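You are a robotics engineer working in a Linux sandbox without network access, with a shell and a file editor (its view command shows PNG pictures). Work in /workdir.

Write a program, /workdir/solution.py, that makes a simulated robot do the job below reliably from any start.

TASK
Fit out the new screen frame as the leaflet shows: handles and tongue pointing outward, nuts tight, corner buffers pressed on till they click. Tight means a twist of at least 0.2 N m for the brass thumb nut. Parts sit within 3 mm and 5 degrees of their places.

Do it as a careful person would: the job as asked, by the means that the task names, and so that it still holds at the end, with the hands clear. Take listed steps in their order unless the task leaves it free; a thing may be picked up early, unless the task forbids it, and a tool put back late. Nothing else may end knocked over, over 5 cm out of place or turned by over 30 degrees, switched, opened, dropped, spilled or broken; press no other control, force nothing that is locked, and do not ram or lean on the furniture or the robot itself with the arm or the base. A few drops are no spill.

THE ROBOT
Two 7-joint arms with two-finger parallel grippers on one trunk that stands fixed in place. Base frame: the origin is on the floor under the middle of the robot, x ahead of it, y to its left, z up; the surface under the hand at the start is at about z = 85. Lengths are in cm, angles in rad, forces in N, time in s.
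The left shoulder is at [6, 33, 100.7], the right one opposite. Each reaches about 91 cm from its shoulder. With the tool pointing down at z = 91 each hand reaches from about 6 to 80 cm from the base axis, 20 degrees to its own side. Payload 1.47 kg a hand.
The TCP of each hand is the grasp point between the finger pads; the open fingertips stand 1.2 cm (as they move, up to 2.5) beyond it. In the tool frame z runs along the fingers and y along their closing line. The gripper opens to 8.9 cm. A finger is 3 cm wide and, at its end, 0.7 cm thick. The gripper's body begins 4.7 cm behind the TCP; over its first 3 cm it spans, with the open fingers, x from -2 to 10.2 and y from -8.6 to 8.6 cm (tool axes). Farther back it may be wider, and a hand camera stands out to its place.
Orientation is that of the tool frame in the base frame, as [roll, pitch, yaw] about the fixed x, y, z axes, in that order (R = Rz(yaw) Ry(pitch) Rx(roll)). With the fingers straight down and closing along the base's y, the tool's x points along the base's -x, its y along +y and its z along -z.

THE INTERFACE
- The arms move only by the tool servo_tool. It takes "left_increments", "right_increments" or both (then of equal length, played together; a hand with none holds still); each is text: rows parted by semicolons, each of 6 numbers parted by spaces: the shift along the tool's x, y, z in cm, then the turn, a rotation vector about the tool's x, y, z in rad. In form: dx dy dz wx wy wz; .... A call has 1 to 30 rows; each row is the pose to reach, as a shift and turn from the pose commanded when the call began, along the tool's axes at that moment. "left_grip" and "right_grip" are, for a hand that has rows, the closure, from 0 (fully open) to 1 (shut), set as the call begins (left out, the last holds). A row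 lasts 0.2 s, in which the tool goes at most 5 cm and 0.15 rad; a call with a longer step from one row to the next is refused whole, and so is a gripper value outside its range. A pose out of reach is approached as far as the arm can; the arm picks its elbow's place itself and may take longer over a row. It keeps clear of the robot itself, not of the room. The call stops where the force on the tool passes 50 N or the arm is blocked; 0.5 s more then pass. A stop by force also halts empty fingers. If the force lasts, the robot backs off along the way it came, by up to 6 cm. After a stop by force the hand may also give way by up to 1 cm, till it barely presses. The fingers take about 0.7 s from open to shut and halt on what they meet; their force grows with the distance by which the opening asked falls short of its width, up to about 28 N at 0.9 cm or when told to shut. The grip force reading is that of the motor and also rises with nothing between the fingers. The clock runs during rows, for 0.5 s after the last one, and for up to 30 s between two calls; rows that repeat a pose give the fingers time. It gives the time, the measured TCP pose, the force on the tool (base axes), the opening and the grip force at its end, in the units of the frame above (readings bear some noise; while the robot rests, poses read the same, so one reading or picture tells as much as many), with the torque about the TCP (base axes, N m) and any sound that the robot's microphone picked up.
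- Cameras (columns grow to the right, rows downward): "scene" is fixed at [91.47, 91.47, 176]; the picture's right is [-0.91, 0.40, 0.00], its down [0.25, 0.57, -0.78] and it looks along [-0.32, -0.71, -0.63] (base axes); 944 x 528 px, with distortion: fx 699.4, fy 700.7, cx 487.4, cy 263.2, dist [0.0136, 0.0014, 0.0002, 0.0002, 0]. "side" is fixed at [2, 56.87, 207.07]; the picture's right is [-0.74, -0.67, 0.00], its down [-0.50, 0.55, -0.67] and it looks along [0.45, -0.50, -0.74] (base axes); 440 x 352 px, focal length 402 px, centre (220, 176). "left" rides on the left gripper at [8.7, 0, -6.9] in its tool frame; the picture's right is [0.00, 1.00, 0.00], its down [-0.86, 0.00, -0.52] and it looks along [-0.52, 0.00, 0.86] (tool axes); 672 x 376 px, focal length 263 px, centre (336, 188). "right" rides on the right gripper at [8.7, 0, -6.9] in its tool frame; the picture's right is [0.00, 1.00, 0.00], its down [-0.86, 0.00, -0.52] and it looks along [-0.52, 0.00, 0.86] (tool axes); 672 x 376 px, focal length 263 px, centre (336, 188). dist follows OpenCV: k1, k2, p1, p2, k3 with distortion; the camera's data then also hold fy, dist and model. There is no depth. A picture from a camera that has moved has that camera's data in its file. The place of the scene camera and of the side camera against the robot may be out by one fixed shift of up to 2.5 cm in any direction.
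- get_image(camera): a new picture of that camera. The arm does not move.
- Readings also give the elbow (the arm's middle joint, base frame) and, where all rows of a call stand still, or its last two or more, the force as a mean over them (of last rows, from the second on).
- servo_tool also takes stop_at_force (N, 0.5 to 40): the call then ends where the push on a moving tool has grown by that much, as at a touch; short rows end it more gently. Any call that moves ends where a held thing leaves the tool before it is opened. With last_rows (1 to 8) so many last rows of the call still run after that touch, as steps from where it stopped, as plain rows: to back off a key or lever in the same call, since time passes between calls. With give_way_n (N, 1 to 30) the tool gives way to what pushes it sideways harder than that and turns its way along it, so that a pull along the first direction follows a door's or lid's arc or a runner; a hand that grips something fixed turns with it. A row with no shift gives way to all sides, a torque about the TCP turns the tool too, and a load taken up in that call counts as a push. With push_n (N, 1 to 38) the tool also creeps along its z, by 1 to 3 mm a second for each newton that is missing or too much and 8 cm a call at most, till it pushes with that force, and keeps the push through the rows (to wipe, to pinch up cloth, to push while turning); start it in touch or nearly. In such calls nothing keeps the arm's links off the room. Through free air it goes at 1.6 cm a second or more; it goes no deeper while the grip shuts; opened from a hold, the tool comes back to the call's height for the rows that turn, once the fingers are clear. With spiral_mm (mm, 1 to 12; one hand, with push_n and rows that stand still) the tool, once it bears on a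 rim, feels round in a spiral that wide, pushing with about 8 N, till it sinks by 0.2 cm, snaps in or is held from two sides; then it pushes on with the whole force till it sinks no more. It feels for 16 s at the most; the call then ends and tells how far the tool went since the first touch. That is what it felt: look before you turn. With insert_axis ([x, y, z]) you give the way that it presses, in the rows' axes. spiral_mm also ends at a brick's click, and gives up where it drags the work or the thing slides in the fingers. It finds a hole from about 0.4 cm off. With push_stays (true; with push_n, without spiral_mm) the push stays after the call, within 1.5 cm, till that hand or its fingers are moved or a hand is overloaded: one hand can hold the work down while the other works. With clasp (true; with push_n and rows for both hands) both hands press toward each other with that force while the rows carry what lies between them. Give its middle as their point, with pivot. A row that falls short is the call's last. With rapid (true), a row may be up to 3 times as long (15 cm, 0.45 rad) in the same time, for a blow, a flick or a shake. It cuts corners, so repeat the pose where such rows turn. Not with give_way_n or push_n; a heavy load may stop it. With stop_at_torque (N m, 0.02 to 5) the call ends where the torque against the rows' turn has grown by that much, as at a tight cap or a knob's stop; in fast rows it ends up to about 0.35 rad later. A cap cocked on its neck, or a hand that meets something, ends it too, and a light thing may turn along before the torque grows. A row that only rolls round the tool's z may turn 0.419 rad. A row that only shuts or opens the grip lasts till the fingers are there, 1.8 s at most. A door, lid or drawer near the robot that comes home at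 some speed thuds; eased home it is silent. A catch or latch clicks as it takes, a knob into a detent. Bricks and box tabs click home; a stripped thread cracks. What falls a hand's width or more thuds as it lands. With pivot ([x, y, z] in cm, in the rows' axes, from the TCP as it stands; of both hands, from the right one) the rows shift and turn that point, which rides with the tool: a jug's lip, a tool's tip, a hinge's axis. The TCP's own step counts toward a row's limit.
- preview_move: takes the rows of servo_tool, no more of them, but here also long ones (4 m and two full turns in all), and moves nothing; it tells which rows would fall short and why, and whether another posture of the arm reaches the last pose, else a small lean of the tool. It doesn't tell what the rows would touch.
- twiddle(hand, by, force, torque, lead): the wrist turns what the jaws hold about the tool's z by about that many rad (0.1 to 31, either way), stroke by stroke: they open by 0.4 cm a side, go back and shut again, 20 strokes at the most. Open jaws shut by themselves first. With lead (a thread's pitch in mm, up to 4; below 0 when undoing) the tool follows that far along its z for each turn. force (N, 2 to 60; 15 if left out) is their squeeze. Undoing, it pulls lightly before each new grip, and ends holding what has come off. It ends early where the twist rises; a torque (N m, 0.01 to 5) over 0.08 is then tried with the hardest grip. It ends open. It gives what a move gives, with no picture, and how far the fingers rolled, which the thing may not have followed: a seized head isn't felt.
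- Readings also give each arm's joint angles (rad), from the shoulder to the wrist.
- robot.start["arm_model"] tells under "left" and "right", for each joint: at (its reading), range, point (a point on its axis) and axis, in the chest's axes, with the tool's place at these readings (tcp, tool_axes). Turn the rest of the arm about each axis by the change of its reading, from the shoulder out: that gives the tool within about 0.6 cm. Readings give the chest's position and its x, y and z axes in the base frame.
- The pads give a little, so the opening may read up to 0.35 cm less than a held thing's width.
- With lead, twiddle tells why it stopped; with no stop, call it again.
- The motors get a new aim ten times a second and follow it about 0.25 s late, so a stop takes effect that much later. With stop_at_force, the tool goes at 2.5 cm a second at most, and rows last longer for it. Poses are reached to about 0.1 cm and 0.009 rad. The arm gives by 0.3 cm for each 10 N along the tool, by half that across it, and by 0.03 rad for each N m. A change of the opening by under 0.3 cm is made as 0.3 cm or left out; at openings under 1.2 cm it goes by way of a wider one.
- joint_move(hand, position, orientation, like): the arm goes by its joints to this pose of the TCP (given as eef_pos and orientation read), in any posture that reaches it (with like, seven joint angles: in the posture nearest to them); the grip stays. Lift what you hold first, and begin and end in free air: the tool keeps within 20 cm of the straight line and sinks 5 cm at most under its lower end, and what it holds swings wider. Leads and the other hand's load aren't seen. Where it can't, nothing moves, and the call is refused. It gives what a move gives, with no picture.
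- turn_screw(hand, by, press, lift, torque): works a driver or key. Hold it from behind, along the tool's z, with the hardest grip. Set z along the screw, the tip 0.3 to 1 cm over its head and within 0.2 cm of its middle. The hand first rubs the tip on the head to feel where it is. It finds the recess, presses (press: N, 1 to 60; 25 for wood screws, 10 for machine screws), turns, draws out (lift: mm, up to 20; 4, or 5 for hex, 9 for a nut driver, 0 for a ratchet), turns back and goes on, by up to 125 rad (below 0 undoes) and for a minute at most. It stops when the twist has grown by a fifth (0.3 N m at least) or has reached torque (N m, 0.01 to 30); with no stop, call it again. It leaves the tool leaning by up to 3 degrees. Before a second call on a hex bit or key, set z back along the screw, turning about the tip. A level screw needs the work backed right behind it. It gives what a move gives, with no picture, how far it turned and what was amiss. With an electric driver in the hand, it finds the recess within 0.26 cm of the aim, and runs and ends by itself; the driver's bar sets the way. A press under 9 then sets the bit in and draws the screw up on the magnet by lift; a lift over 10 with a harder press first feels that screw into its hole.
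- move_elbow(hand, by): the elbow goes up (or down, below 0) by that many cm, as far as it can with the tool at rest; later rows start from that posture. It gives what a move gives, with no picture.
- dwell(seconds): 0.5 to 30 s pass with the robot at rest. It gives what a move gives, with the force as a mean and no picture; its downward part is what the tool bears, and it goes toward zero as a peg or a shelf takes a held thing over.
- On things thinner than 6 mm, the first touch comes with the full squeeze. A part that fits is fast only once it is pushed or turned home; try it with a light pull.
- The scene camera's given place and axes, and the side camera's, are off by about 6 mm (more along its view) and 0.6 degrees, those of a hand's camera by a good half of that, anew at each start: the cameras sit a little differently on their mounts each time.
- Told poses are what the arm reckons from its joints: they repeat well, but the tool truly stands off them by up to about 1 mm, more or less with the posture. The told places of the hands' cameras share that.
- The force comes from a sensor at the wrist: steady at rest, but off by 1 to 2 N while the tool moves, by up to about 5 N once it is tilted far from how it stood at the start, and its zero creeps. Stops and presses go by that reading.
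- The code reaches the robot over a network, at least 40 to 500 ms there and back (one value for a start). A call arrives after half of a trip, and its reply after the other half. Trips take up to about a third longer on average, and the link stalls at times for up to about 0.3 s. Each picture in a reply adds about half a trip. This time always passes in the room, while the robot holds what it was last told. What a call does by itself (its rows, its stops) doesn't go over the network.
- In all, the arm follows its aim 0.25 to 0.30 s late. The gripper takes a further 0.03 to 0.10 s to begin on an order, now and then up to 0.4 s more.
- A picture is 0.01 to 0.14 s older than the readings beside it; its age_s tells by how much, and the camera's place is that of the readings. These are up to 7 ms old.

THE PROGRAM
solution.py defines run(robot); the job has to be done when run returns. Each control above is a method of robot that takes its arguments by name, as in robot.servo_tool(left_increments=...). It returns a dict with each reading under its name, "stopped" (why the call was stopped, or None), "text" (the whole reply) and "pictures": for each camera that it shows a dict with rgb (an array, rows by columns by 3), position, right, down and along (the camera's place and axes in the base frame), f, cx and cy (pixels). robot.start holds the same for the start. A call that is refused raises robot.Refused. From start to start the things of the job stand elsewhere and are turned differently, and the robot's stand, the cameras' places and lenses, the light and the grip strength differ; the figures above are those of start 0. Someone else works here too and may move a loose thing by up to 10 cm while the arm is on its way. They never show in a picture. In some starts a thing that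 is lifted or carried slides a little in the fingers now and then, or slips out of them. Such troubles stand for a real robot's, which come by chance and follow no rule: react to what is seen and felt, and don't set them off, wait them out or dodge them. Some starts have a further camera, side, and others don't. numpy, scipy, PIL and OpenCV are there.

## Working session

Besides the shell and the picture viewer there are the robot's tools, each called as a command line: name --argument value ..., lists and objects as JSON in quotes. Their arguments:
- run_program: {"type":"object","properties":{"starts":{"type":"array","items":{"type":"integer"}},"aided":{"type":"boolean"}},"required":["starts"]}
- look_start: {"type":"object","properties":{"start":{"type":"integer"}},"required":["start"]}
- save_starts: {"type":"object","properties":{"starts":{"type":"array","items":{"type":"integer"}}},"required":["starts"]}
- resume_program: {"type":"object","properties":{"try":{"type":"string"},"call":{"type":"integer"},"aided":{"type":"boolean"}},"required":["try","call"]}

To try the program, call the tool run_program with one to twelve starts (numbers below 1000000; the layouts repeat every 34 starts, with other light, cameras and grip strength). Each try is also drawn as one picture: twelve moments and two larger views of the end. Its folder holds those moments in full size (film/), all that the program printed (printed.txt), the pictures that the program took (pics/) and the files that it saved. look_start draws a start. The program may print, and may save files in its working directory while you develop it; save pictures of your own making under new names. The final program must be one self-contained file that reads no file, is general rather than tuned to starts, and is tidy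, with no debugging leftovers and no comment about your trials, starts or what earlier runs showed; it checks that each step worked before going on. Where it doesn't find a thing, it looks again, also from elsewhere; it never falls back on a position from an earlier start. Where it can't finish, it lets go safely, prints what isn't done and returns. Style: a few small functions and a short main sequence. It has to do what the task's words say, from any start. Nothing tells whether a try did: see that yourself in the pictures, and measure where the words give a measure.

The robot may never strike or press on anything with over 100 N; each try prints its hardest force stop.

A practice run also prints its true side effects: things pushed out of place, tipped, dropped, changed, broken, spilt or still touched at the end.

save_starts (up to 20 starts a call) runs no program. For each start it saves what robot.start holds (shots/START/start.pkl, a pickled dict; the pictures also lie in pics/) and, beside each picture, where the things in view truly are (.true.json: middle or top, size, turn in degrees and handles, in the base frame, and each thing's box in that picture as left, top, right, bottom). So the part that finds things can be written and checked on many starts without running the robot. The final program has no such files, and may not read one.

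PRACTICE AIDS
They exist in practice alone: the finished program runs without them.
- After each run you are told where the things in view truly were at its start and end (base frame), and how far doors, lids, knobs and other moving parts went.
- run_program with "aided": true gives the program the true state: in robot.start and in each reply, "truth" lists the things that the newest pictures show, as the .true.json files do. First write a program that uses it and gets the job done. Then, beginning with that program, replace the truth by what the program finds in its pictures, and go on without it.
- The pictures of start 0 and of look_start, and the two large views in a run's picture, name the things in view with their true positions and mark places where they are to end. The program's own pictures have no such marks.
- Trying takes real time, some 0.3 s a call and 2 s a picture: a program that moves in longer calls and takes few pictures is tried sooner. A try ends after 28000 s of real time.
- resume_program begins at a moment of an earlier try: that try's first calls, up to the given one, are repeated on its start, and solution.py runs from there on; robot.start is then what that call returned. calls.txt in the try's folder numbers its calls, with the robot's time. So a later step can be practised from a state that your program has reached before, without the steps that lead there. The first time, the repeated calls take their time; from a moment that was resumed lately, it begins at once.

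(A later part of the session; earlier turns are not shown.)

```bash
cd /workdir; cat src/d_*.py src/e_*.py
```

```text
@lru_cache(8)
def likeness(view, shape):
    """How much each pixel has the part's colour, from 0 to 1."""
    red, green, blue = cv2.split(view.rgb + 1)
    high, low = view.rgb.max(2) + 1, view.rgb.min(2) + 1
    tests = {HANDLE: [(low / high - 0.8) / 0.08, (low - 70) / 40],
             TONGUE: [(0.74 - green / red) / 0.07, (blue / green - 0.5) / 0.1],
             NUT: [np.maximum((0.66 - blue / green) / 0.1, (green - 220) / 20), (green / red - 0.58) / 0.07],
             BUFFER: [(100 - high) / 20, ((low + 12) / (high + 12) - 0.7) / 0.1]}[shape]
    return np.clip(np.minimum(*tests), 0, 1) * view.open


def blob_guesses(view, shape, frame):
    """For each patch that has a round part's colour and size, the poses in which the part may rest there."""
    grid = apply(frame, np.mgrid[-45:15:0.2, -46:46:0.2, :1][..., 0].T)
    plan = np.min([sample(likeness(view, shape), view.project(grid + (0, 0, share * shape.height)))
                   for share in (0.2, 0.8)], 0)
    radius = np.hypot(*np.mgrid[-10:11, -10:11]) * 0.2
    inside, around = radius < 1.1, abs(radius - 1.8) < 0.2
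    score = cv2.GaussianBlur(cv2.filter2D(plan, -1, inside / inside.sum() - around / around.sum()), (0, 0), 1)
    peaks = (score > 0.35) & (score == cv2.dilate(score, np.ones((13, 13))))
    postures = [flat(yaw=yaw) @ tipped(tip) @ pose(-shape.middle)
                for yaw, tip in [(0, 0), (0, np.pi), *product(np.arange(16) * np.pi / 8, (np.pi / 2, 0.9))]]
    for pixel in view.project(grid[peaks][np.argsort(-score[peaks])[:10]] + shape.middle):
        yield [flat(*view.ground(pixel[None], frame[2, 3] + level + up - shape.lowest(T))[0]) @ lifted(T, -up)
               for T, level, up in product(postures, (BOARD, TABLE, FRAME_TOP, PLATE_TOP), (0, 0.7))]


def hole_guesses(view, shape, frame):
    """For each row of three holes in a plate's colour, the poses that the plate may have there."""
    dark = cv2.morphologyEx(view.tone[..., 0], cv2.MORPH_BLACKHAT, np.ones((17, 17)))
    within = cv2.morphologyEx(likeness(view, shape), cv2.MORPH_CLOSE, np.ones((17, 17))) > 0.5
    mask = within & (dark > np.maximum(2, 0.5 * cv2.dilate(dark, np.ones((9, 9)))))
    _, _, boxes, holes = cv2.connectedComponentsWithStats(np.uint8(mask))
    rays = view.rays(holes[(boxes[:, 4] > 5) & (boxes[:, 2:4].max(1) < 20)])
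    for a, b in combinations(rays, 2):
        middle = rays[norm(rays - (a + b) / 2, axis=1).argmin()]
        depths, miss = np.linalg.lstsq(np.c_[a, b], 2 * middle, rcond=None)[:2]
        if miss.sum() < 0.008 ** 2 and depths.min() > 0.7:
            y = depths[1] * b - depths[0] * a
            centre, y = view.camera[:3, 3] + 6 / norm(y) * middle, y / norm(y)
            poses = [flat(*centre, np.arctan2(-way * y[0], way * y[1])) @ pose(turn=(np.arcsin(way * y[2]), 0, 0))
                     @ tipped(roll) for way, roll in product((1, -1), np.arange(24) * np.pi / 12)]
            if TABLE - 2 < centre[2] - frame[2, 3] < 8:
                yield [T @ flat(z=-shape.height * (T[:3, 2] @ middle < 0)) for T in poses]


def sightings(view, shape, frame):
    """For each thing in the picture that may be such a part, the poses that it may have."""
    if shape.round:
        return list(blob_guesses(view, shape, frame))
    return [[frame @ T] for other, T in SEATS.values() if other is shape] + list(hole_guesses(view, shape, frame))


def match_edges(view, shape, T, reach):
    """Seek the part's edges within reach of where pose T puts them.

    Gives the edge points, their normals in the picture, the pixels found, how far off these lie (inf where
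    no edge shows) and which points are on an outline.
    """
    points, directions, outline = shape.edges(apply(inv(T), view.camera[:3, 3]))
    pixels = view.project(apply(T, points))
    along = view.project(apply(T, points + 0.1 * directions)) - pixels
    normals = along[:, ::-1] * [1, -1] / norm(along, axis=1, keepdims=True).clip(1e-6)
    reach = max(1.5, reach * view.focal / max(5, apply(inv(view.camera), T[:3, 3])[2]))
    steps = np.arange(-reach - 1, reach + 1.1, 0.25)
    profile = sample(view.tone, pixels[:, None] + steps[:, None] * normals[:, None])
    slope = norm(profile[:, 6:] - profile[:, :-6], axis=2)
    crest = (slope[:, 1:-1] >= slope[:, 2:]) & (slope[:, 1:-1] > slope[:, :-2]) & (slope[:, 1:-1] > 0.45)
    merit = crest * np.sqrt(slope[:, 1:-1]) * np.exp(-(steps[4:-4] / reach) ** 2)
    offsets = steps[4:-4][merit.argmax(1)]
    shown = sample(view.open, pixels[:, None] + 2 * np.array([[-1], [1]]) * normals[:, None]).min(1) > 0.99
    found = pixels + offsets[:, None] * normals
    return [a[shown] for a in (points, normals, found, np.where(merit.max(1) > 0, abs(offsets), np.inf), outline)]


def quality(view, shape, T, reach=0):
    """The share of a part's outline that the picture shows at pose T; zero if the colour there is another."""
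    rims = shape.rims[shape.rims[:, 6] == 0]
    within = apply(T, np.vstack([np.c_[rims[:, :2] - 0.4 * rims[:, 4:6], rims[:, face]] for face in (2, 3)]))
    top = view.project([within[within[:, 2].argsort()[len(rims):]]])
    if (sample(likeness(view, shape), top) > 0.3).sum() <= 0.65 * sample(view.open, top).sum():
        return 0
    *_, off, outline = match_edges(view, shape, T, reach)
    return np.exp(-(off[outline] / (1.3 + 8 * reach)) ** 4).sum() / max(outline.sum(), 25 if shape.round else 70)


def fit(views, shape, guess, play):
    """Fit a part's edges to the pictures near a guess, which may be out by play: sideways, in height, in tilt."""
    spread = np.array([play[0], play[0], play[1], play[2], play[2], 0.2])

    def moved(x):
        return pose(guess[:3, 3] + x[:3], x[3:]) @ pose(-guess[:3, 3]) @ guess

    x = np.zeros(6)
    for reach in (0.5, 0.3, 0.2, 0.12, 0.07):
        matches = [match_edges(view, shape, moved(x), reach) for view in views]

        def errors(x):
            T = moved(x)
            misses = [((view.project(apply(T, points)) - found) * normals).sum(1)[np.isfinite(off)]
                      for view, (points, normals, found, off, _) in zip(views, matches)]
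            miss = np.concatenate(misses) / (0.5 + 4 * reach)
            return np.r_[np.sign(miss) * np.sqrt(np.log1p(miss ** 2)), x / spread]

        x = least_squares(errors, x, x_scale=spread, max_nfev=8).x
    return moved(x)


def locate(views, shape, guesses, least=0.45, play=(1, 0.005, 0.005)):
    """The pose of the part that matches the pictures best near one of the guesses, or None."""
    def match(T, reach):
        return np.mean(sorted(quality(view, shape, T, reach) for view in views)[-3:])

    ranked = sorted(((match(T, 0.3), T) for T in guesses), key=lambda guess: -guess[0])
    kinds = [[T for rough, T in ranked if rough > 0.25 and round(tilt(T) / 0.8) == kind] for kind in range(5)]
    poses = [fit(views, shape, T, play) for kind in kinds for T in kind[:3]]
    T = max(poses, key=lambda T: match(T, 0), default=None)
    return T if poses and match(T, 0) > least else None


def candidates(view, shape, frame):
    """Rough poses of all that looks like such a part in one picture, the likeliest first."""
    poses = [locate([view], shape, guesses, 0.8 if shape.round else 0.68, (1, 0.1, 0.1))
             for guesses in sightings(view, shape, frame)]
    return sorted((T for T in poses if T is not None), key=lambda T: -quality(view, shape, T))


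def socket_contrast(views, T):
    """How uneven the middle of a buffer's underside looks: its socket shows there, while its top is plain."""
    patch = apply(T, np.dstack([*np.mgrid[-4:5, -4:5] / 8, np.zeros((9, 9))]))
    eyes = [apply(inv(T), view.camera[:3, 3]) for view in views]
    return np.mean([sample(view.tone, view.project(patch)).mean(2).std()
                    for view, eye in zip(views, eyes) if eye[2] < -0.2 * norm(eye)] or [0.3])

# ---------------------------------------------------------------- moving

class Setback(Exception):
    """A step did not work out."""


def expect(condition, trouble):
    if not condition:
        raise Setback(trouble)


class Arm:
    """One arm: its readings, the pose last commanded (aim), its camera's mount and its idea of the frame."""

    def __init__(self, robot, side):
        self.robot, self.side = robot, side
        self.shoulder = np.add(robot.start["arm_model"][side]["point"][0], robot.start["chest position"])
        self.mount, self.frame, self.parked = np.eye(4), None, False
        self.load, self.load_width = None, 0  # the part that it carries, in the tool's axes
        self.clicked, self.tare = False, 0  # the tare is the upward force at the last look
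        self.read(robot.start)

    def read(self, reply, aim=None):
        self.stopped, self.clicked = reply["stopped"], self.clicked or "snap" in reply.get("heard", "")
        self.width, self.force = reply[self.side + "_grip_width"], np.array(reply[self.side + "_wrist_force"])
        turn = Rotation.from_euler("xyz", reply[self.side + "_orientation"]).as_rotvec()
        self.tool = pose(reply[self.side + "_eef_pos"], turn)
        self.aim = self.tool if aim is None or self.stopped else aim
        if self.load and self.width < self.load_width - 0.5:
            self.load = None
            raise Setback("the part has slipped out of the fingers")

    def servo(self, rows, opening=None, **options):
        options[self.side + "_increments"] = ";".join(" ".join(f"{v:.4f}" for v in row) for row in rows)
        if opening is not None:
            options[self.side + "_grip"] = float(np.clip(1 - opening / 8.9, 0, 1))
        aim = None if "push_n" in options else self.aim @ pose(rows[-1][:3], rows[-1][3:])
        self.parked = False
        self.read(self.robot.servo_tool(**options), aim)

    def grip(self, opening):
        self.servo([np.zeros(6)], opening)

    def push(self, force, rows, **options):
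        """Bear straight down with this force."""
        self.servo([np.zeros(6)] * rows, push_n=force, insert_axis=(-self.tool[2, :3]).tolist(), **options)

    def bearing(self, T):
        return np.arctan2(T[1, 3] - self.shoulder[1], T[0, 3] - self.shoulder[0])

    def split(self, T):
        """A tool pose as place, lean and the camera's heading, which stays within half a turn of straight outward."""
        axis = np.cross([0, 0, -1], T[:3, 2])
        lean = axis * slant(T) / max(norm(axis), 1e-9)
        outward = self.bearing(T)
        return np.r_[T[:3, 3], lean, outward + wrap(heading(pose(turn=-lean) @ T) - outward)]

    def twist(self, T):
        """How far the wrist is rolled from its middle at a tool pose."""
        return self.split(T)[6] - self.bearing(T)

    def stretch(self, T):
        """The distance from shoulder to wrist that a tool pose needs."""
        wrist = T[:3, 3] - 24.7 * T[:3, 2] - self.shoulder
        along = wrist @ T[:3, 2]
        return np.hypot(np.sqrt(wrist @ wrist - along ** 2) - 7.6, along)

    def line(self, A, B, step):
        a, b = self.split(A), self.split(B)
        count = int(max(norm(b[:3] - a[:3]) / step, (norm(b[3:6] - a[3:6]) + abs(b[6] - a[6])) / 0.14)) + 1
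        return [pose(s[:3], s[3:6]) @ flat(yaw=s[6]) @ DOWN for s in np.linspace(a, b, count + 1)[1:]]

    def move(self, *targets, opening=None, step=3.5, **options):
        """Go through the targets along straight lines, till something stops the arm."""
        path = [self.aim]
        for target in targets:
            path += self.line(path[-1], target, step)
        for first in range(1, len(path), 21):
            self.servo([vector(inv(self.aim) @ T) for T in path[first:first + 21]], opening, **options)
            if self.stopped:
                break

    def go(self, *targets, **options):
        """A move through free air, which nothing should stop."""
        self.move(*targets, **options)
        expect(not self.stopped, self.stopped)

    def roll(self, angle, about, sink=0, **options):
        """Roll round an axis that runs along the fingers through a point in the tool's axes."""
        self.servo([np.r_[about - apply(flat(z=-share * sink, yaw=share * angle), about), 0, 0, share * angle]
                    for share in np.linspace(0, 1, int(abs(angle) / 0.41) + 2)[1:]], **options)

    def park(self):
        """Wait at the side, clear of the work, in an easy posture."""
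        out = np.sign(self.shoulder[1])
        T = flat(40, out * 40, TABLE_Z + 26, out * 0.2) @ DOWN
        if self.tool[2, 3] < TABLE_Z + 20:
            self.move(self.aim @ flat(z=-3), T)
        angles = Rotation.from_matrix(T[:3, :3]).as_euler("xyz")
        try:
            self.read(self.robot.joint_move(hand=self.side, position=T[:3, 3].tolist(), orientation=angles.tolist(),
                                            like=[-0.2, 0, 0, 1.6, 0, 1.4, 0]), T)
        except self.robot.Refused:
            self.move(T)
        self.parked = True

    def look(self):
        """Come to rest and take a picture."""
        self.read(self.robot.dwell(seconds=0.5))
        self.tare = self.force[2]
        return View(self.robot.get_image(camera=self.side)["pictures"][self.side], self.mount, self.tool, self.width)

    def pointing(self, point, distance, roll=0, lean=None, aside=0):
        """The tool pose that points at a place from this far off; unless told, it leans as the reach demands."""
        if lean is None:
            lean = np.clip((norm((point - self.shoulder)[:2]) - 62) / 25, 0, 0.6)
        T = flat(*point, self.bearing(flat(*point)) + aside) @ tipped(-lean) @ flat(yaw=roll - aside)
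        return T @ DOWN @ flat(z=-distance)

    def look_at(self, *stance):
        """Point the shut fingers at a place and take a picture."""
        self.move(self.pointing(*stance), opening=0)
        return self.look()

    def above(self, shape, T):
        """A part's pose raised to the height at which parts are carried."""
        return lifted(T, self.frame[2, 3] + CARRY - shape.lowest(T))
```

```bash
cd /workdir; cat src/f_*.py src/g_*.py src/dev.py; cat tmp/x_both.py
```

```text
# ---------------------------------------------------------------- finding and planning

Way = namedtuple("Way", "cost arm grip start end")


class Bench:
    """The two arms, and what is known of the frame and of the loose and the fitted parts."""

    def __init__(self, robot):
        self.arms = [Arm(robot, "left"), Arm(robot, "right")]
        self.arm, self.loose = self.arms[0], []
        self.fitted = []  # the seats that are done
        self.tried = []  # the tool poses of the grasps made for the seat in hand

    def use(self, arm):
        """Make an arm, or none, the working one and park the rest."""
        for other in self.arms:
            if other is not arm and not other.parked:
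                other.park()
        self.arm = arm or self.arm
        return arm

    def nearest(self, point):
        return self.use(min(self.arms, key=lambda arm: norm(arm.shoulder - point)))

    def find_frame(self):
        """Forget the loose parts, and find and measure the frame."""
        self.loose = []
        self.use(None)
        for lean, x, y in product((0.5, 0.3), (64, 48, 76), (2, -14, 18, -32, 34)):
            point = (x, y, TABLE_Z)
            frame = spot_frame(self.nearest(point).look_at(point, 16, 0, lean))
            if frame is not None and all(self.calibrate(self.use(arm), frame) for arm in self.arms):
                return
        raise Setback("the frame is not to be seen")

    def calibrate(self, arm, frame):
        """Measure the frame, and how the arm's camera sits on its mount, from four sides."""
        views = [arm.look_at(frame[:3, 3], *stance)
                 for stance in ((12, 0, 0.55, 0), (12, 2, 0.45, 1), (10, 0, 0.2, 0), (12, -2, 0.45, -1))]
        arm.mount, arm.frame, good_views = solve_mount(views, frame)
        return good_views >= 3

    def parts(self):
        return self.loose + [Thing(shape, self.arm.frame @ seat) for shape, seat in self.fitted]

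    def missing(self, shape):
        return sum(seat.shape is shape for seat in SEATS.values()) - sum(part.shape is shape for part in self.parts())

    def is_new(self, shape, T):
        """Whether a pose lies in the work area and is not that of a known part."""
        middle = apply(T, shape.middle)
        return (abs(apply(inv(self.arm.frame), middle) - (-15, 0, 2)) < (30, 46, 4)).all() and all(
            norm(apply(known, shape.middle) - middle) > 1.5 for other, known in self.parts() if other is shape)

    def search(self, *first):
        """Look from one place after another till no part is missing."""
        for point in [*first, *apply(self.arm.frame, VANTAGES)]:
            wanted = [shape for shape in (HANDLE, TONGUE, NUT, BUFFER) if self.missing(shape)]
            if not wanted:
                return
            view = self.nearest(point).look_at(point, 21, 0, 0.5)
            for shape in wanted:
                for rough in candidates(view, shape, self.arm.frame):
                    if self.missing(shape) and self.is_new(shape, rough):
                        self.inspect(shape, rough)

    def inspect(self, shape, rough):
        """Look closely from four sides, and note the part that lies there, in whatever pose."""
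        point = np.r_[apply(rough, shape.middle)[:2], self.arm.frame[2, 3] + 1.5]
        arm = self.nearest(point)
        rolls = np.array([2.1, 0.7, -0.7, -2.1]) * np.copysign(1, arm.twist(arm.aim))
        views = [arm.look_at(point, 9.5, roll) for roll in rolls]
        guesses = [T for view in views for group in sightings(view, shape, arm.frame) for T in group
                   if norm(T[:2, 3] - point[:2]) < 3 and self.is_new(shape, T)]
        T = locate(views, shape, [rough] + guesses, 0.7, (1, 1, 0.15))
        if T is not None and self.is_new(shape, T):
            if shape is BUFFER:
                T = max(T, T @ flat(z=shape.height) @ tipped(np.pi), key=lambda T: socket_contrast(views, T))
            self.loose.append(Thing(shape, T if tilt(T) > 0.07 else flat(*T[:3, 3], heading(T))))

    def gaps(self, points, but=None):
        """The least room between these points and each known thing."""
        things = [Thing(FRAME, self.arm.frame)] + self.parts()
        return np.array([shape.gap(apply(inv(T), points)).min() for shape, T in things if T is not but])

    def stance(self, arm, shape, grip, T, but=None):
        """The easiest way for an arm to have this grip on a part at T: its cost and the part's pose, spun if round."""
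        hand = np.r_[fingers(opening_for(grip.width)), GRIPPER_BODY]
        ground, rise = min(shape.lowest(T), arm.frame[2, 3] + BOARD), (arm.above(shape, T) - T)[2, 3]
        best = np.inf, T
        for spin in np.arange(24 if shape.round else 1) * np.pi / 12:
            spun = T @ flat(yaw=spin)
            tool = spun @ grip.pose
            if slant(tool) > STEEPEST + 0.1:
                continue
            stretch, twist = arm.stretch(lifted(tool, rise)), arm.twist(tool)
            cost = 0.3 * max(0, stretch - 58, 42 - stretch) + 0.3 * twist ** 2 + 2 * slant(tool)
            if stretch < 64.3 and abs(twist) < 2.95 and cost < best[0]:
                points = apply(tool, hand)
                gaps = np.r_[self.gaps(points, but), points[:, 2].min() - ground + 0.05]
                cost += 6 * np.maximum(0.8 - gaps[:-1], 0).sum() + (gaps < 0.1) @ (30 - 10 * gaps)
                cost += 8 * sum(but is T and norm(tool - earlier) < 0.8 for earlier in self.tried)
                best = min(best, (cost, spun), key=lambda stance: stance[0])
        return best

    def landing(self, arm):
        """A free spot for an arm's load, if possible one that both arms can reach."""
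        shape, grip = arm.load.shape, Grip(inv(arm.load.pose), arm.width, 0)
        stances = []
        for (x, y), yaw in product(SPOTS, np.arange(8) * np.pi / 4):
            T = arm.frame @ flat(x, y, BOARD, yaw) @ shape.rest(grip.pose)
            if self.gaps(apply(T, shape.corners)).min() > 1.5:
                cost, T = self.stance(arm, shape, grip, T)
                stances.append((cost + 0.5 * abs(y), T))
        cost, T = min(stances, key=lambda stance: stance[0], default=(np.inf, None))
        expect(cost < np.inf, "there is no room on the board")
        return T

    def plan(self, shape, seat):
        """The easiest way for a loose part to its seat, or with no end, a way to take it to a better place first."""
        parts = [(T, 30 * (abs(inv(self.arm.frame) @ T)[:2, 3] > (17, 19)).any())  # those by the frame come first
                 for other, T in self.loose if other is shape]
        expect(parts, f"no loose {shape.name} is to be seen")
        closest = min((T for T, _ in parts), key=lambda T: apart(T, seat))
        ends = [(arm, grip, *self.stance(arm, shape, grip, seat, closest))
                for arm, grip in product(self.arms, shape.grips[:1] if shape is NUT else shape.grips)]
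        ways = [Way(delay + first + last, arm, grip, start, end)
                for (arm, grip, last, end), (T, delay) in product(ends, parts)
                for first, start in [self.stance(arm, shape, grip, T, T)]]
        detour = 20 + min(last for _, _, last, _ in ends)
        ways += [Way(delay + detour + first + grip.cost, arm, grip, start, None)
                 for T, delay in parts if delay + detour < min(way.cost for way in ways)
                 for arm, grip in product(self.arms, shape.grips + shape.spare_grips)
                 for first, start in [self.stance(arm, shape, grip, T, T)]]
        way = min(ways, key=lambda way: way.cost)
        expect(way.cost < np.inf, f"no {shape.name} is within reach")
        return way


# ---------------------------------------------------------------- the steps

def confirm(arm, shape, T):
    """Make sure by sight that a part is still at T, and give its exact pose; a toppled one is only felt."""
    seen = locate([arm.look()], shape, [T]) if tilt(T) < 0.8 else T
    expect(seen is not None and apart(seen, T) < 0.5, f"the {shape.name} is no longer there")
    return seen


def grasp(bench, shape, way):
    """Lower the fingers round a loose part and grip it."""
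    arm, grip = bench.use(way.arm), way.grip.pose
    bench.tried.append(way.start @ grip)
    arm.go(arm.above(shape, way.start) @ grip, opening=opening_for(way.grip.width))
    T = confirm(arm, shape, way.start)
    tool = T @ grip
    clear = pose(2.5 * ((0, 0, 1) - tool[:3, 1] * tool[2, 1])) @ tool
    arm.move(arm.above(shape, T) @ grip, clear, tool, step=0.5, stop_at_force=5)
    expect(abs(arm.tool - tool)[2, 3] < 0.3, "the fingers met something")
    T = confirm(arm, shape, T)
    arm.grip(0)
    expect(abs(arm.width - way.grip.width) < 0.4, f"the {shape.name} is not in the grip")
    T = confirm(arm, shape, T)
    arm.load, arm.load_width, arm.clicked = Thing(shape, inv(arm.tool) @ T), arm.width, False


def drag_clear(bench, shape, T):
    """Drag a hemmed-in part toward free room, with the shut fingertips on its top."""
    def room(points, shift):
        return sum(min(bench.gaps(points + share * shift).min(), 0.2 + 2 * share) for share in np.linspace(0, 1, 5))

    corners, middle = apply(T, shape.corners), apply(T, shape.middle)
    arm, top = bench.nearest(middle), np.r_[middle[:2], corners[:, 2].max()]
    shift = max((3 * flat(yaw=yaw)[:3, 0] for yaw in np.arange(16) * np.pi / 8), key=lambda way: room(corners, way))
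    tools = [arm.pointing(top + share * shift, fingertip(0), roll)
             for share, roll in product((0, 0.15, 0.3), np.arange(-4, 4) * np.pi / 8)]
    tool = max(tools, key=lambda tool: room(apply(tool, fingers(0)), 0 * shift))
    arm.go(lifted(tool, CARRY), opening=0)
    arm.move(lifted(tool, middle[2] - top[2]), step=0.4, stop_at_force=3)
    arm.move(pose(shift) @ arm.aim, step=0.2, push_n=4)


def carry(arm, T):
    """Lift the load and bring it over pose T."""
    shape, hold = arm.load
    arm.go(arm.above(shape, arm.aim @ hold) @ inv(hold), step=1.5)
    arm.go(arm.above(shape, T) @ inv(hold))


def release(arm):
    """Open the fingers and raise them clear of everything."""
    arm.load = None
    arm.grip(opening_for(arm.width))
    arm.move(lifted(arm.aim, max(0, arm.frame[2, 3] + CARRY + 3.5 - arm.aim[2, 3])), step=1.5)


def align(arm, seat):
    """See the load and the frame in one picture. Gives the tool pose at which the load is home on its seat."""
    view, (shape, hold) = arm.look(), arm.load
    slid = [lifted(arm.tool @ hold, -down) for down in (0, 0.4, 0.8, 1.2)]
    least, play = (0.4, (0.005, 0.5, 0.01)) if shape.round else (0.6, (0.3, 0.5, 0.12))
    part = locate([view], shape, slid, least, play)
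    expect(part is not None, f"the {shape.name} has shifted in the fingers")
    arm.load = Thing(shape, inv(arm.tool) @ part)
    home = refit_frame(view, arm.frame) @ seat
    return (pose(home[:3, 3] - part[:3, 3]) if shape.round else home @ inv(part)) @ arm.tool


def lower(arm, home):
    """Lower the load till it touches. While it stays too high, push it on, and then feel round for the hole."""
    within = {NUT: STUD_TOP - PLATE_TOP + 0.3, BUFFER: 0.5}.get(arm.load.shape, 0.3)
    arm.go(lifted(home, arm.aim[2, 3] - home[2, 3] - 0.5))
    arm.move(lifted(home, -0.3), step=0.25, stop_at_force=4 if arm.load.shape is NUT else 7)
    for help_on in ({"rows": 10, "give_way_n": 2}, {"rows": 2, "spiral_mm": 3}, None):
        arm.push(1.5, 8, give_way_n=1.5)
        if arm.tool[2, 3] - home[2, 3] < within:
            return
        expect(help_on, f"the {arm.load.shape.name} does not go on")
        arm.push(10, **help_on)


def screw_nut(arm):
    """Start the nut on its stud, run it down in long strokes and tighten it."""
    axis = arm.load.pose[:3, 3] * [1, 0, 0]
    slid = arm.load.pose[2, 3] - NUT.grips[0].pose[2, 3]
    for _ in range(14):
        angle = 2.3 + arm.twist(arm.aim)
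        arm.roll(angle, axis, sink=0.1 * angle / (2 * np.pi), stop_at_torque=0.1)
        if arm.stopped:
            break
        if arm.load:
            rest = arm.aim
            arm.move(lifted(rest, 0.3))
            expect(arm.tare - arm.force[2] > 1.3, "the nut has not caught the thread")
            arm.load = None
            arm.move(rest)
        arm.grip(3.8)
        arm.roll(-4.6, axis, sink=slid)
        arm.grip(0)
        slid = 0
    arm.load = None
    arm.grip(3.8)
    arm.roll(arm.twist(arm.aim) - 0.8, axis)
    arm.read(arm.robot.twiddle(hand=arm.side, by=6.3, lead=1, torque=0.28))
    expect("torque" in (arm.stopped or ""), "the nut is not tight")


def press_buffer(arm):
    """Press the buffer harder and harder till it clicks, then ease off."""
    arm.load = None
    for force in (12, 18, 24, 30, 36):
        if not arm.clicked:
            arm.push(force, 7, give_way_n=2)
    arm.push(1.5, 12, give_way_n=1.5)


def fit_part(bench, seat, way):
    """Bring the load onto its seat, fasten it, let go and check by sight that it sits there."""
    arm, shape = bench.arm, seat.shape
    on_already = shape.round and apart(way.start, way.end) < 0.5
    if not on_already:
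        carry(arm, way.end)
        lower(arm, align(arm, seat.pose))
    if shape is NUT:
        screw_nut(arm)
    if shape is BUFFER:
        press_buffer(arm)
        expect(arm.clicked or on_already, "the buffer has not clicked")
    release(arm)
    view = arm.look()
    home = refit_frame(view, arm.frame) @ seat.pose
    T = locate([view], shape, [home], 0.6, (0.3, 0.1, 0.02))
    expect(T is not None and norm(T[:3, 3] - home[:3, 3]) < 0.4, f"the {shape.name} is not on its seat")
    bench.fitted.append(seat)


def free_hand(bench):
    """Put down what the hand still carries and see how it lies, or else open the hand and raise it."""
    arm = bench.arm
    if arm.load:
        (shape, hold), spot = arm.load, bench.landing(arm)
        carry(arm, spot)
        arm.move(lifted(spot, -0.6) @ inv(hold), step=0.4, stop_at_force=4)
        release(arm)
        bench.inspect(shape, spot)
    elif arm.tool[2, 3] < TABLE_Z - TABLE + CARRY + 3:
        release(arm)


def try_seat(bench, seat):
    """Fetch a part and fit it; one that lies awkwardly is only got ready for the next try."""
    bench.search(np.r_[bench.arm.tool[:2, 3], bench.arm.frame[2, 3]])
    way = bench.plan(seat.shape, bench.arm.frame @ seat.pose)
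    bench.loose = [part for part in bench.loose if apart(part.pose, way.start) > 0.01]
    if bench.gaps(apply(way.start @ way.grip.pose, fingers(opening_for(way.grip.width)))).min() < 0:
        return drag_clear(bench, seat.shape, way.start)
    grasp(bench, seat.shape, way)
    if way.end is not None:
        fit_part(bench, seat, way)


def install(bench, name):
    """Work at one seat till it is done. After many setbacks, look at everything anew."""
    bench.tried = []
    for attempt in range(16):
        try:
            free_hand(bench)
            if attempt == 8:
                bench.find_frame()
            try_seat(bench, SEATS[name])
        except (Setback, bench.arm.robot.Refused) as trouble:
            print(f"Setback with the {name}: {trouble}")
        if any(seat is SEATS[name] for seat in bench.fitted):
            return
    raise Setback(f"the {name} could not be fitted")


def run(robot):
    bench = Bench(robot)
    try:
        bench.find_frame()
        bench.search()
        for name in SEATS:
            install(bench, name)
        print("The frame is fitted out.")
    except (Setback, robot.Refused) as trouble:
        print(f"Stopped: {trouble}. Not done: {', '.join(list(SEATS)[len(bench.fitted):])}.")
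        with suppress(Setback, robot.Refused):
            free_hand(bench)
    bench.use(None)


# ======== development hooks
import pickle, time, sys, builtins, traceback
np.set_printoptions(precision=3, suppress=True, linewidth=200)
_N=[0]; CLOCK=[0]; _LOG=open('log.txt','w',buffering=1)
def log(*a): builtins.print(*a,file=_LOG)
def print(*a):
    log('####',*a); builtins.print('%.0f'%CLOCK[0],' '.join(str(x) for x in a)[:150])
def _chain(n=3,skip=2):
    f=sys._getframe(skip); names=[]
    while f and len(names)<n:
        if f.f_code.co_name not in ('servo','move','go','<listcomp>','<genexpr>','read'): names.append(f.f_code.co_name)
        f=f.f_back
    return names
def _look(self):
    r0=self.robot.dwell(seconds=0.5); _read(self,r0); self.tare=self.force[2]
    if r0.get('heard') or r0.get('stopped'): log('   dwell',r0.get('heard'),r0.get('stopped'))
    rep=self.robot.get_image(camera=self.side); pic=dict(rep['pictures'][self.side]); _N[0]+=1
    name='v%03d_%s_%s'%(_N[0],self.side[0],_chain(1)[0])
    pickle.dump(dict(pic=pic,mount=self.mount,tool=self.tool,w=self.width,frame=self.frame,truth=rep.get('truth'),side=self.side,t=CLOCK[0],load=self.load and (self.load.shape.name,self.load.pose)),open(name+'.pkl','wb'))
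    log('   [%s]'%name); v=View(pic,self.mount,self.tool,self.width); v.truth=rep.get('truth'); v.caller=_chain(1)[0]
    return v
Arm.look=_look
_read=Arm.read
def read(self,reply,aim=None):
    try: _read(self,reply,aim)
    finally: _logread(self,reply,aim)
def _logread(self,reply,aim):
    CLOCK[0]=reply['time_s']; q=reply[self.side+'_joint angles']
    e=vector(self.tool@inv(aim))[3:] if aim is not None else np.zeros(3)
    extra={k:v for k,v in reply.items() if not k.startswith(('stopped','left_','right_','chest')) and k not in ('text','pictures','truth','time_s','arm_model') and 'allow' not in k}
    log('%6.1f %s %-24s p %s e %s r %.3f f %s mz %.2f w %.2f q3 %.1f q7 %.1f %s %s'%(reply['time_s'],self.side[0],'<'.join(_chain(2)),self.tool[:3,3].round(2),(self.tool[:3,3]-aim[:3,3]).round(2) if aim is not None else '',norm(e),self.force,reply[self.side+'_moment'][2],self.width,q[2],q[6],(self.stopped or '')[:110],str(extra)[:200] if extra else ''))
Arm.read=read
_locate=locate
def locate(views,shape,guesses,least=0.45,play=(1,0.005,0.005)):
    t0=time.process_time(); T=_locate(views,shape,guesses,least,play); view=views[0]
    if T is not None:
        tr=''; guess=guesses[0]
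        if isinstance(getattr(view,'truth',None),list):
            c=[t for v in views for t in v.truth if shape.name in t['name'] and 'centre' in t]
            if c: t=min(c,key=lambda t:norm(np.array(t['centre'])-T[:3,3])); tr='truth %s yaw %s tilt %s'%(t['centre'],t.get('yaw'),t.get('tilt'))
        log('      locate',shape.name,'q',np.array([quality(v,shape,T) for v in views]).round(2),T[:3,3].round(2),'tilt %.0f'%np.degrees(tilt(T)),'d',(T[:3,3]-guess[:3,3]).round(2),vector(inv(guess)@T)[3:],tr,'cpu %.1f'%(time.process_time()-t0))
    elif view.caller!='look_at' or len(views)>1:
        U=_locate(views,shape,guesses,0,play)
        log('      locate',shape.name,'NONE q',U is not None and np.array([quality(v,shape,U) for v in views]).round(2),guesses[0][:3,3].round(2))
    return T
_refit=refit_frame
def refit_frame(view,frame):
    T=_refit(view,frame); log('      frame',len(pair_dots(view,frame)[0]),vector(T)[[0,1,2,5]],'d',vector(inv(frame)@T)[[0,1,2,5]]); return T
_solve=solve_mount
def solve_mount(views,frame):
    r=_solve(views,frame); log('      mount',vector(r[0]),vector(r[1]),r[2]); return r
_plan=Bench.plan
def plan(self,shape,seat):
    t=time.process_time(); w=_plan(self,shape,seat)
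    g=w.grip.pose
    log('== plan',shape.name,w.arm.side,'cost %.1f gc %.1f w %.1f lean %.0f'%(w.cost,w.grip.cost,w.grip.width,np.degrees(np.arctan2(g[2,0],-g[2,2]))),w.start[:3,3].round(1),'tilt %.0f sl %.0f'%(np.degrees(tilt(w.start)),np.degrees(slant(w.start@g))),'tw %.1f'%w.arm.twist(w.start@g),'->',w.end is not None and w.end[:3,3].round(1),'cpu %.1f'%(time.process_time()-t)); return w
_landing=Bench.landing
def landing(self,arm):
    T=_landing(self,arm); tool=T@inv(arm.load.pose); log('== landing',T[:3,3].round(1),'tilt %.0f sl %.0f tw %.1f st %.0f'%(np.degrees(tilt(T)),np.degrees(slant(tool)),arm.twist(tool),arm.stretch(tool))); return T
Bench.landing=landing
Bench.plan=plan
_run=run
def run(robot):
    try: _run(robot)
    except Exception: log(traceback.format_exc()); raise

_carry=carry; _STATE={}
def carry(arm,T):
    st=_STATE
    if not st:
        rng=st['rng']=np.random.default_rng(int(abs(arm.robot.start['left_eef_pos'][0])*1000)+7)
        st['seen']={}; st['force']=rng.random()<0.5
        st['when']={('handle',int(rng.integers(1,3))),('tongue',1),('nut',int(rng.integers(1,4))),('buffer',int(rng.integers(1,5)))}
    shape,hold=arm.load; rng=st['rng']; n=st['seen'][shape.name]=st['seen'].get(shape.name,0)+1
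    if (shape.name,n) not in st['when']: return _carry(arm,T)
    A,B=arm.above(shape,arm.aim@hold)@inv(hold),arm.above(shape,T)@inv(hold)
    path=[A]+arm.line(A,B,0.5); U=path[min(int(len(path)*rng.uniform(0.3,1.1)),len(path)-1)]
    forced=shape.round and st['force']
    if forced:
        part=flat(*(U@hold)[:3,3]); part[0,3]=min(part[0,3],68)
        U=part@flat(yaw=arm.bearing(part)+rng.uniform(-0.6,0.6))@tipped(-min(1.15,slant(A)+rng.uniform(0.8,1.1)))@DOWN@flat(z=-3.2)
    arm.go(A,step=1.5); arm.go(U)
    log('DROP',shape.name,'forced' if forced else 'natural',(U@hold)[:3,3].round(1))
    arm.load=None; arm.grip(min(8.9,arm.width+2.5)); arm.go(lifted(arm.aim,2)); arm.grip(0)
    raise Setback('test drop of '+shape.name)

_install=install
def install(bench,name):
    if name=='tongue' and round(bench.arm.robot.start['left_eef_pos'][0],2) in (34.91,37.47):
        arm=bench.use(bench.arms[1]); p=apply(arm.frame,(-5,-5,0.9))
        T=flat(*p,0)@DOWN@flat(z=-fingertip(0))
        arm.go(lifted(T,8),opening=0); arm.go(T,step=1); arm.move(flat(-4.5,0,0)@T,step=0.5); arm.move(flat(1,0,0)@arm.aim,flat(1,0,8)@arm.aim,step=1)
        log('SHOVE')
    return _install(bench,name)
```

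```bash
cd /workdir; ls runs | tail -30; grep -n "####\|DROP\|== plan\|SHOVE" runs/032_start43/log.txt | cut -c1-200 | head -80
```

```text
029_start55
029_start57
030_start58
030_start59
030_start60
030_start61
030_start62
030_start63
030_start64
030_start65
030_start66
030_start67
030_start68
030_start69
031_start46
031_start47
031_start48
031_start49
031_start52
031_start53
031_start56
031_start57
032_start35
032_start36
032_start37
032_start39
032_start40
032_start43
032_start47
032_start53
138:== plan handle left cost 36.5 gc 0.0 w 3.2 lean 0 [74.  34.5 87. ] tilt 0 sl 0 tw -0.0 -> [67.5 12.3 88.7] cpu 0.1
164:== plan handle left cost 34.3 gc 0.0 w 3.2 lean 30 [74.  24.2 87. ] tilt 0 sl 30 tw 0.1 -> [ 67.5 -10.3  88.6] cpu 0.0
177:DROP handle natural [69.7  1.4 92.6]
181:#### Setback with the right handle: test drop of handle
196:== plan handle right cost 3.6 gc 0.0 w 3.2 lean 20 [69.6  1.5 86.4] tilt 0 sl 20 tw -0.4 -> [ 67.5 -10.3  88.6] cpu 0.1
222:== plan tongue right cost 33.3 gc 0.0 w 8.0 lean 20 [ 78.  -25.   86.3] tilt 0 sl 20 tw -0.1 -> [58.2  1.  88.7] cpu 0.1
234:DROP tongue natural [59.1 -0.2 92.7]
238:#### Setback with the tongue: test drop of tongue
251:== plan tongue right cost 3.5 gc 0.0 w 8.0 lean 30 [64.2 -1.6 87.1] tilt 21 sl 9 tw -0.5 -> [58.2  1.  88.7] cpu 0.1
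274:== plan nut right cost 32.9 gc 0.0 w 2.6 lean 0 [ 67.1 -25.   86.3] tilt 0 sl 0 tw -0.0 -> [ 67.6 -10.3  89.9] cpu 0.0
286:DROP nut natural [ 67.4 -15.2  92.7]
290:#### Setback with the right nut: test drop of nut
342:== plan nut right cost 32.9 gc 0.0 w 2.6 lean 0 [ 67.1 -31.   86.3] tilt 0 sl 0 tw 0.1 -> [ 67.6 -10.3  89.9] cpu 1.3
403:== plan nut right cost 38.3 gc 0.0 w 2.6 lean 0 [ 67.1 -19.   86.3] tilt 0 sl 0 tw 0.9 -> [58.2  1.  89.9] cpu 1.3
464:== plan nut right cost 68.6 gc 5.9 w 2.6 lean 75 [ 69.3 -16.1  87.5] tilt 90 sl 15 tw -1.1 -> False cpu 1.2
484:== plan nut right cost 87.8 gc 32.3 w 2.6 lean 150 [ 71.  -18.5  87.9] tilt 178 sl 30 tw -1.6 -> False cpu 1.4
506:== plan nut left cost 31.3 gc 7.9 w 2.6 lean 75 [52.2  8.  87.4] tilt 90 sl 16 tw 0.5 -> False cpu 1.6
527:== plan nut left cost 2.7 gc 0.0 w 2.6 lean 0 [52.1 -6.1 86.3] tilt 0 sl 0 tw 0.1 -> [67.5 12.3 89.9] cpu 0.0
549:#### Setback with the left nut: the nut has not caught the thread
581:== plan nut left cost 33.4 gc 0.0 w 2.6 lean 0 [ 45.8 -18.1  90.3] tilt 0 sl 0 tw -0.0 -> [67.5 12.3 89.9] cpu 0.0
607:#### Setback with the left nut: the nut is not tight
623:== plan nut left cost 3.3 gc 0.0 w 2.6 lean 0 [66.7 11.6 90.2] tilt 0 sl 0 tw 0.2 -> [67.5 12.3 89.8] cpu 0.0
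650:#### Setback with the left nut: the nut is not on its seat
664:== plan nut left cost 3.5 gc 0.0 w 2.6 lean 0 [66.9 11.6 90.2] tilt 0 sl 0 tw 0.8 -> [67.5 12.3 89.8] cpu 0.0
687:#### Setback with the left nut: the nut does not go on
691:#### Setback with the left nut: the part has slipped out of the fingers
882:== plan nut left cost 2.5 gc 0.0 w 2.6 lean 0 [65.  15.9 90.5] tilt 0 sl 0 tw 0.1 -> [65.6 15.9 90.2] cpu 0.0
902:#### Setback with the left nut: the nut has not caught the thread
995:== plan nut left cost 2.2 gc 0.0 w 2.6 lean 0 [50.8  9.5 89.9] tilt 7 sl 7 tw -0.1 -> [65.6 15.9 90.2] cpu 0.0
1016:#### Setback with the left nut: the nut has not caught the thread
1055:== plan nut left cost 2.2 gc 0.0 w 2.6 lean 0 [53.1 -4.5 90.6] tilt 6 sl 6 tw -0.1 -> [65.9 15.9 90.4] cpu 0.0
1118:== plan buffer left cost 31.4 gc 0.0 w 2.3 lean 20 [71.6 43.7 86.3] tilt 0 sl 20 tw 0.0 -> [74.8 17.4 89. ] cpu 0.2
1142:#### Setback with the far left buffer: the buffer has not clicked
1157:== plan buffer left cost 1.4 gc 0.0 w 2.3 lean 20 [74.9 17.2 88.8] tilt 0 sl 20 tw 0.1 -> [74.8 17.4 89. ] cpu 0.2
1178:#### Setback with the far left buffer: the buffer is not on its seat
1191:== plan buffer left cost 1.7 gc 0.0 w 2.3 lean 20 [75.2 17.3 88.8] tilt 0 sl 20 tw -0.6 -> [74.8 17.4 89. ] cpu 0.2
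1212:#### Setback with the far left buffer: the buffer is not on its seat
1225:== plan buffer left cost 1.9 gc 0.0 w 2.3 lean 20 [75.6 17.5 88.8] tilt 0 sl 20 tw 0.6 -> [74.8 17.4 89. ] cpu 0.2
1250:#### Setback with the far left buffer: the buffer has not clicked
1265:== plan buffer left cost 2.2 gc 0.0 w 2.3 lean 30 [75.  17.3 88.8] tilt 0 sl 30 tw 0.6 -> [74.8 17.4 89. ] cpu 0.3
1286:#### Setback with the far left buffer: the buffer is not on its seat
1299:== plan buffer left cost 2.1 gc 0.0 w 2.3 lean 30 [74.7 17.6 88.8] tilt 0 sl 30 tw -0.2 -> [74.8 17.4 89. ] cpu 0.3
1320:#### Setback with the far left buffer: the buffer is not on its seat
1333:== plan buffer left cost 2.3 gc 0.0 w 2.3 lean 30 [75.  17.7 88.8] tilt 0 sl 30 tw -0.7 -> [74.8 17.4 89. ] cpu 0.2
1355:#### Setback with the far left buffer: the buffer is not on its seat
1368:== plan buffer left cost 2.8 gc 0.0 w 2.3 lean 40 [75.  17.9 88.8] tilt 0 sl 40 tw 0.4 -> [74.8 17.4 89. ] cpu 0.2
1392:#### Setback with the far left buffer: the buffer has not clicked
1553:== plan buffer left cost 3.2 gc 0.0 w 2.3 lean 40 [74.6 17.1 88.9] tilt 0 sl 40 tw 0.3 -> [75.  19.1 89.2] cpu 0.3
1565:DROP buffer natural [75.  19.1 93.2]
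1569:#### Setback with the far left buffer: test drop of buffer
1625:== plan buffer right cost 35.4 gc 0.0 w 2.3 lean 40 [ 71.2 -24.8  86.3] tilt 0 sl 40 tw 1.1 -> [75.  19.1 89.2] cpu 1.3
1648:#### Setback with the far left buffer: the buffer does not go on
1730:== plan buffer right cost 34.6 gc 0.0 w 2.3 lean 40 [ 72.3 -22.7  86.3] tilt 0 sl 40 tw 0.0 -> [75.  19.1 89.2] cpu 1.2
1756:#### Setback with the far left buffer: the buffer has not clicked
1845:== plan buffer left cost 75.1 gc 10.1 w 2.3 lean 90 [76.2 19.6 87.4] tilt 89 sl 26 tw 0.4 -> False cpu 3.5
1910:== plan buffer left cost 86.8 gc 13.9 w 2.3 lean 105 [78.8 14.8 87.4] tilt 89 sl 21 tw -0.5 -> False cpu 1.7
1986:== plan buffer left cost 84.0 gc 9.8 w 2.3 lean 90 [79.6 15.6 87.4] tilt 89 sl 26 tw -0.7 -> False cpu 1.3
2052:== plan buffer left cost 62.5 gc 35.1 w 2.3 lean -45 [82.2 13.7 87.4] tilt 90 sl 45 tw -0.8 -> False cpu 1.4
2150:== plan buffer left cost 24.6 gc 1.3 w 2.3 lean 60 [57.1 -5.4 86.3] tilt 91 sl 31 tw -2.3 -> False cpu 1.9
2155:#### Stopped: the far left buffer could not be fitted. Not done: far left buffer, far right buffer, near right buffer, near left buffer.
```

```bash
cd /workdir; grep -n "####\|DROP\|== plan\|SHOVE" runs/032_start53/log.txt | cut -c1-200 | head -60
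```

```text
136:== plan handle left cost 36.5 gc 0.0 w 3.2 lean 0 [74.  34.5 87. ] tilt 0 sl 0 tw -0.0 -> [67.4 12.3 88.7] cpu 0.1
150:DROP handle natural [72.  27.9 92.7]
154:#### Setback with the left handle: test drop of handle
167:== plan handle left cost 38.0 gc 0.0 w 3.2 lean 5 [72.  28.  87.9] tilt 10 sl 5 tw 2.3 -> [67.5 12.3 88.6] cpu 0.1
190:== plan handle left cost 34.3 gc 0.0 w 3.2 lean 30 [74.  24.2 87. ] tilt 0 sl 30 tw 0.1 -> [ 67.5 -10.3  88.6] cpu 0.1
213:== plan tongue right cost 33.3 gc 0.0 w 8.0 lean 20 [ 78.  -25.   86.3] tilt 0 sl 20 tw -0.1 -> [58.2  1.  88.6] cpu 0.1
227:DROP tongue natural [63.9 -6.5 92.7]
231:#### Setback with the tongue: test drop of tongue
244:== plan tongue left cost 29.3 gc 4.8 w 3.2 lean 15 [64.7 -3.6 87. ] tilt 19 sl 24 tw -0.4 -> False cpu 2.2
271:== plan tongue left cost 1.7 gc 0.0 w 8.0 lean 0 [51.9  1.  86.2] tilt 0 sl 0 tw 0.6 -> [58.2  1.  88.6] cpu 0.1
296:== plan nut right cost 32.9 gc 0.0 w 2.6 lean 0 [ 67.  -25.   86.3] tilt 0 sl 0 tw 0.0 -> [ 67.5 -10.3  89.8] cpu 0.0
310:DROP nut forced [ 67.  -11.8  92.9]
314:#### Setback with the right nut: test drop of nut
379:== plan nut right cost 32.9 gc 0.0 w 2.6 lean 0 [ 67.  -31.   86.3] tilt 0 sl 0 tw 0.1 -> [ 67.5 -10.3  89.8] cpu 0.0
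465:== plan nut right cost 32.4 gc 0.0 w 2.6 lean 0 [ 67.  -19.   86.3] tilt 0 sl 0 tw 1.1 -> [58.2  1.  89.9] cpu 1.6
526:== plan nut right cost 66.2 gc 3.3 w 2.6 lean 60 [ 68.4 -12.3  87.6] tilt 93 sl 33 tw -1.9 -> False cpu 1.5
608:#### Setback with the left nut: no loose nut is to be seen
681:== plan nut right cost 71.5 gc 6.0 w 2.6 lean 75 [ 67.1 -12.3  87.7] tilt 96 sl 21 tw -1.9 -> False cpu 1.4
701:== plan nut right cost 26.5 gc 0.0 w 2.6 lean 40 [ 66.  -10.8  89.9] tilt 0 sl 40 tw -0.1 -> False cpu 2.2
713:#### Setback with the left nut: the part has slipped out of the fingers
728:== plan nut right cost 27.1 gc 0.0 w 2.6 lean 10 [ 66.1 -10.9  89.9] tilt 0 sl 10 tw -0.0 -> False cpu 2.4
873:#### Setback with the left nut: no loose nut is to be seen
968:#### Setback with the left nut: no loose nut is to be seen
1234:#### Setback with the left nut: no loose nut is to be seen
1352:#### Setback with the left nut: no loose nut is to be seen
1461:#### Setback with the left nut: no loose nut is to be seen
1592:#### Setback with the left nut: no loose nut is to be seen
1701:#### Setback with the left nut: no loose nut is to be seen
1810:#### Setback with the left nut: no loose nut is to be seen
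1909:#### Setback with the left nut: no loose nut is to be seen
2029:#### Setback with the left nut: no loose nut is to be seen
2030:#### Stopped: the left nut could not be fitted. Not done: left nut, far left buffer, far right buffer, near right buffer, near left buffer.
```

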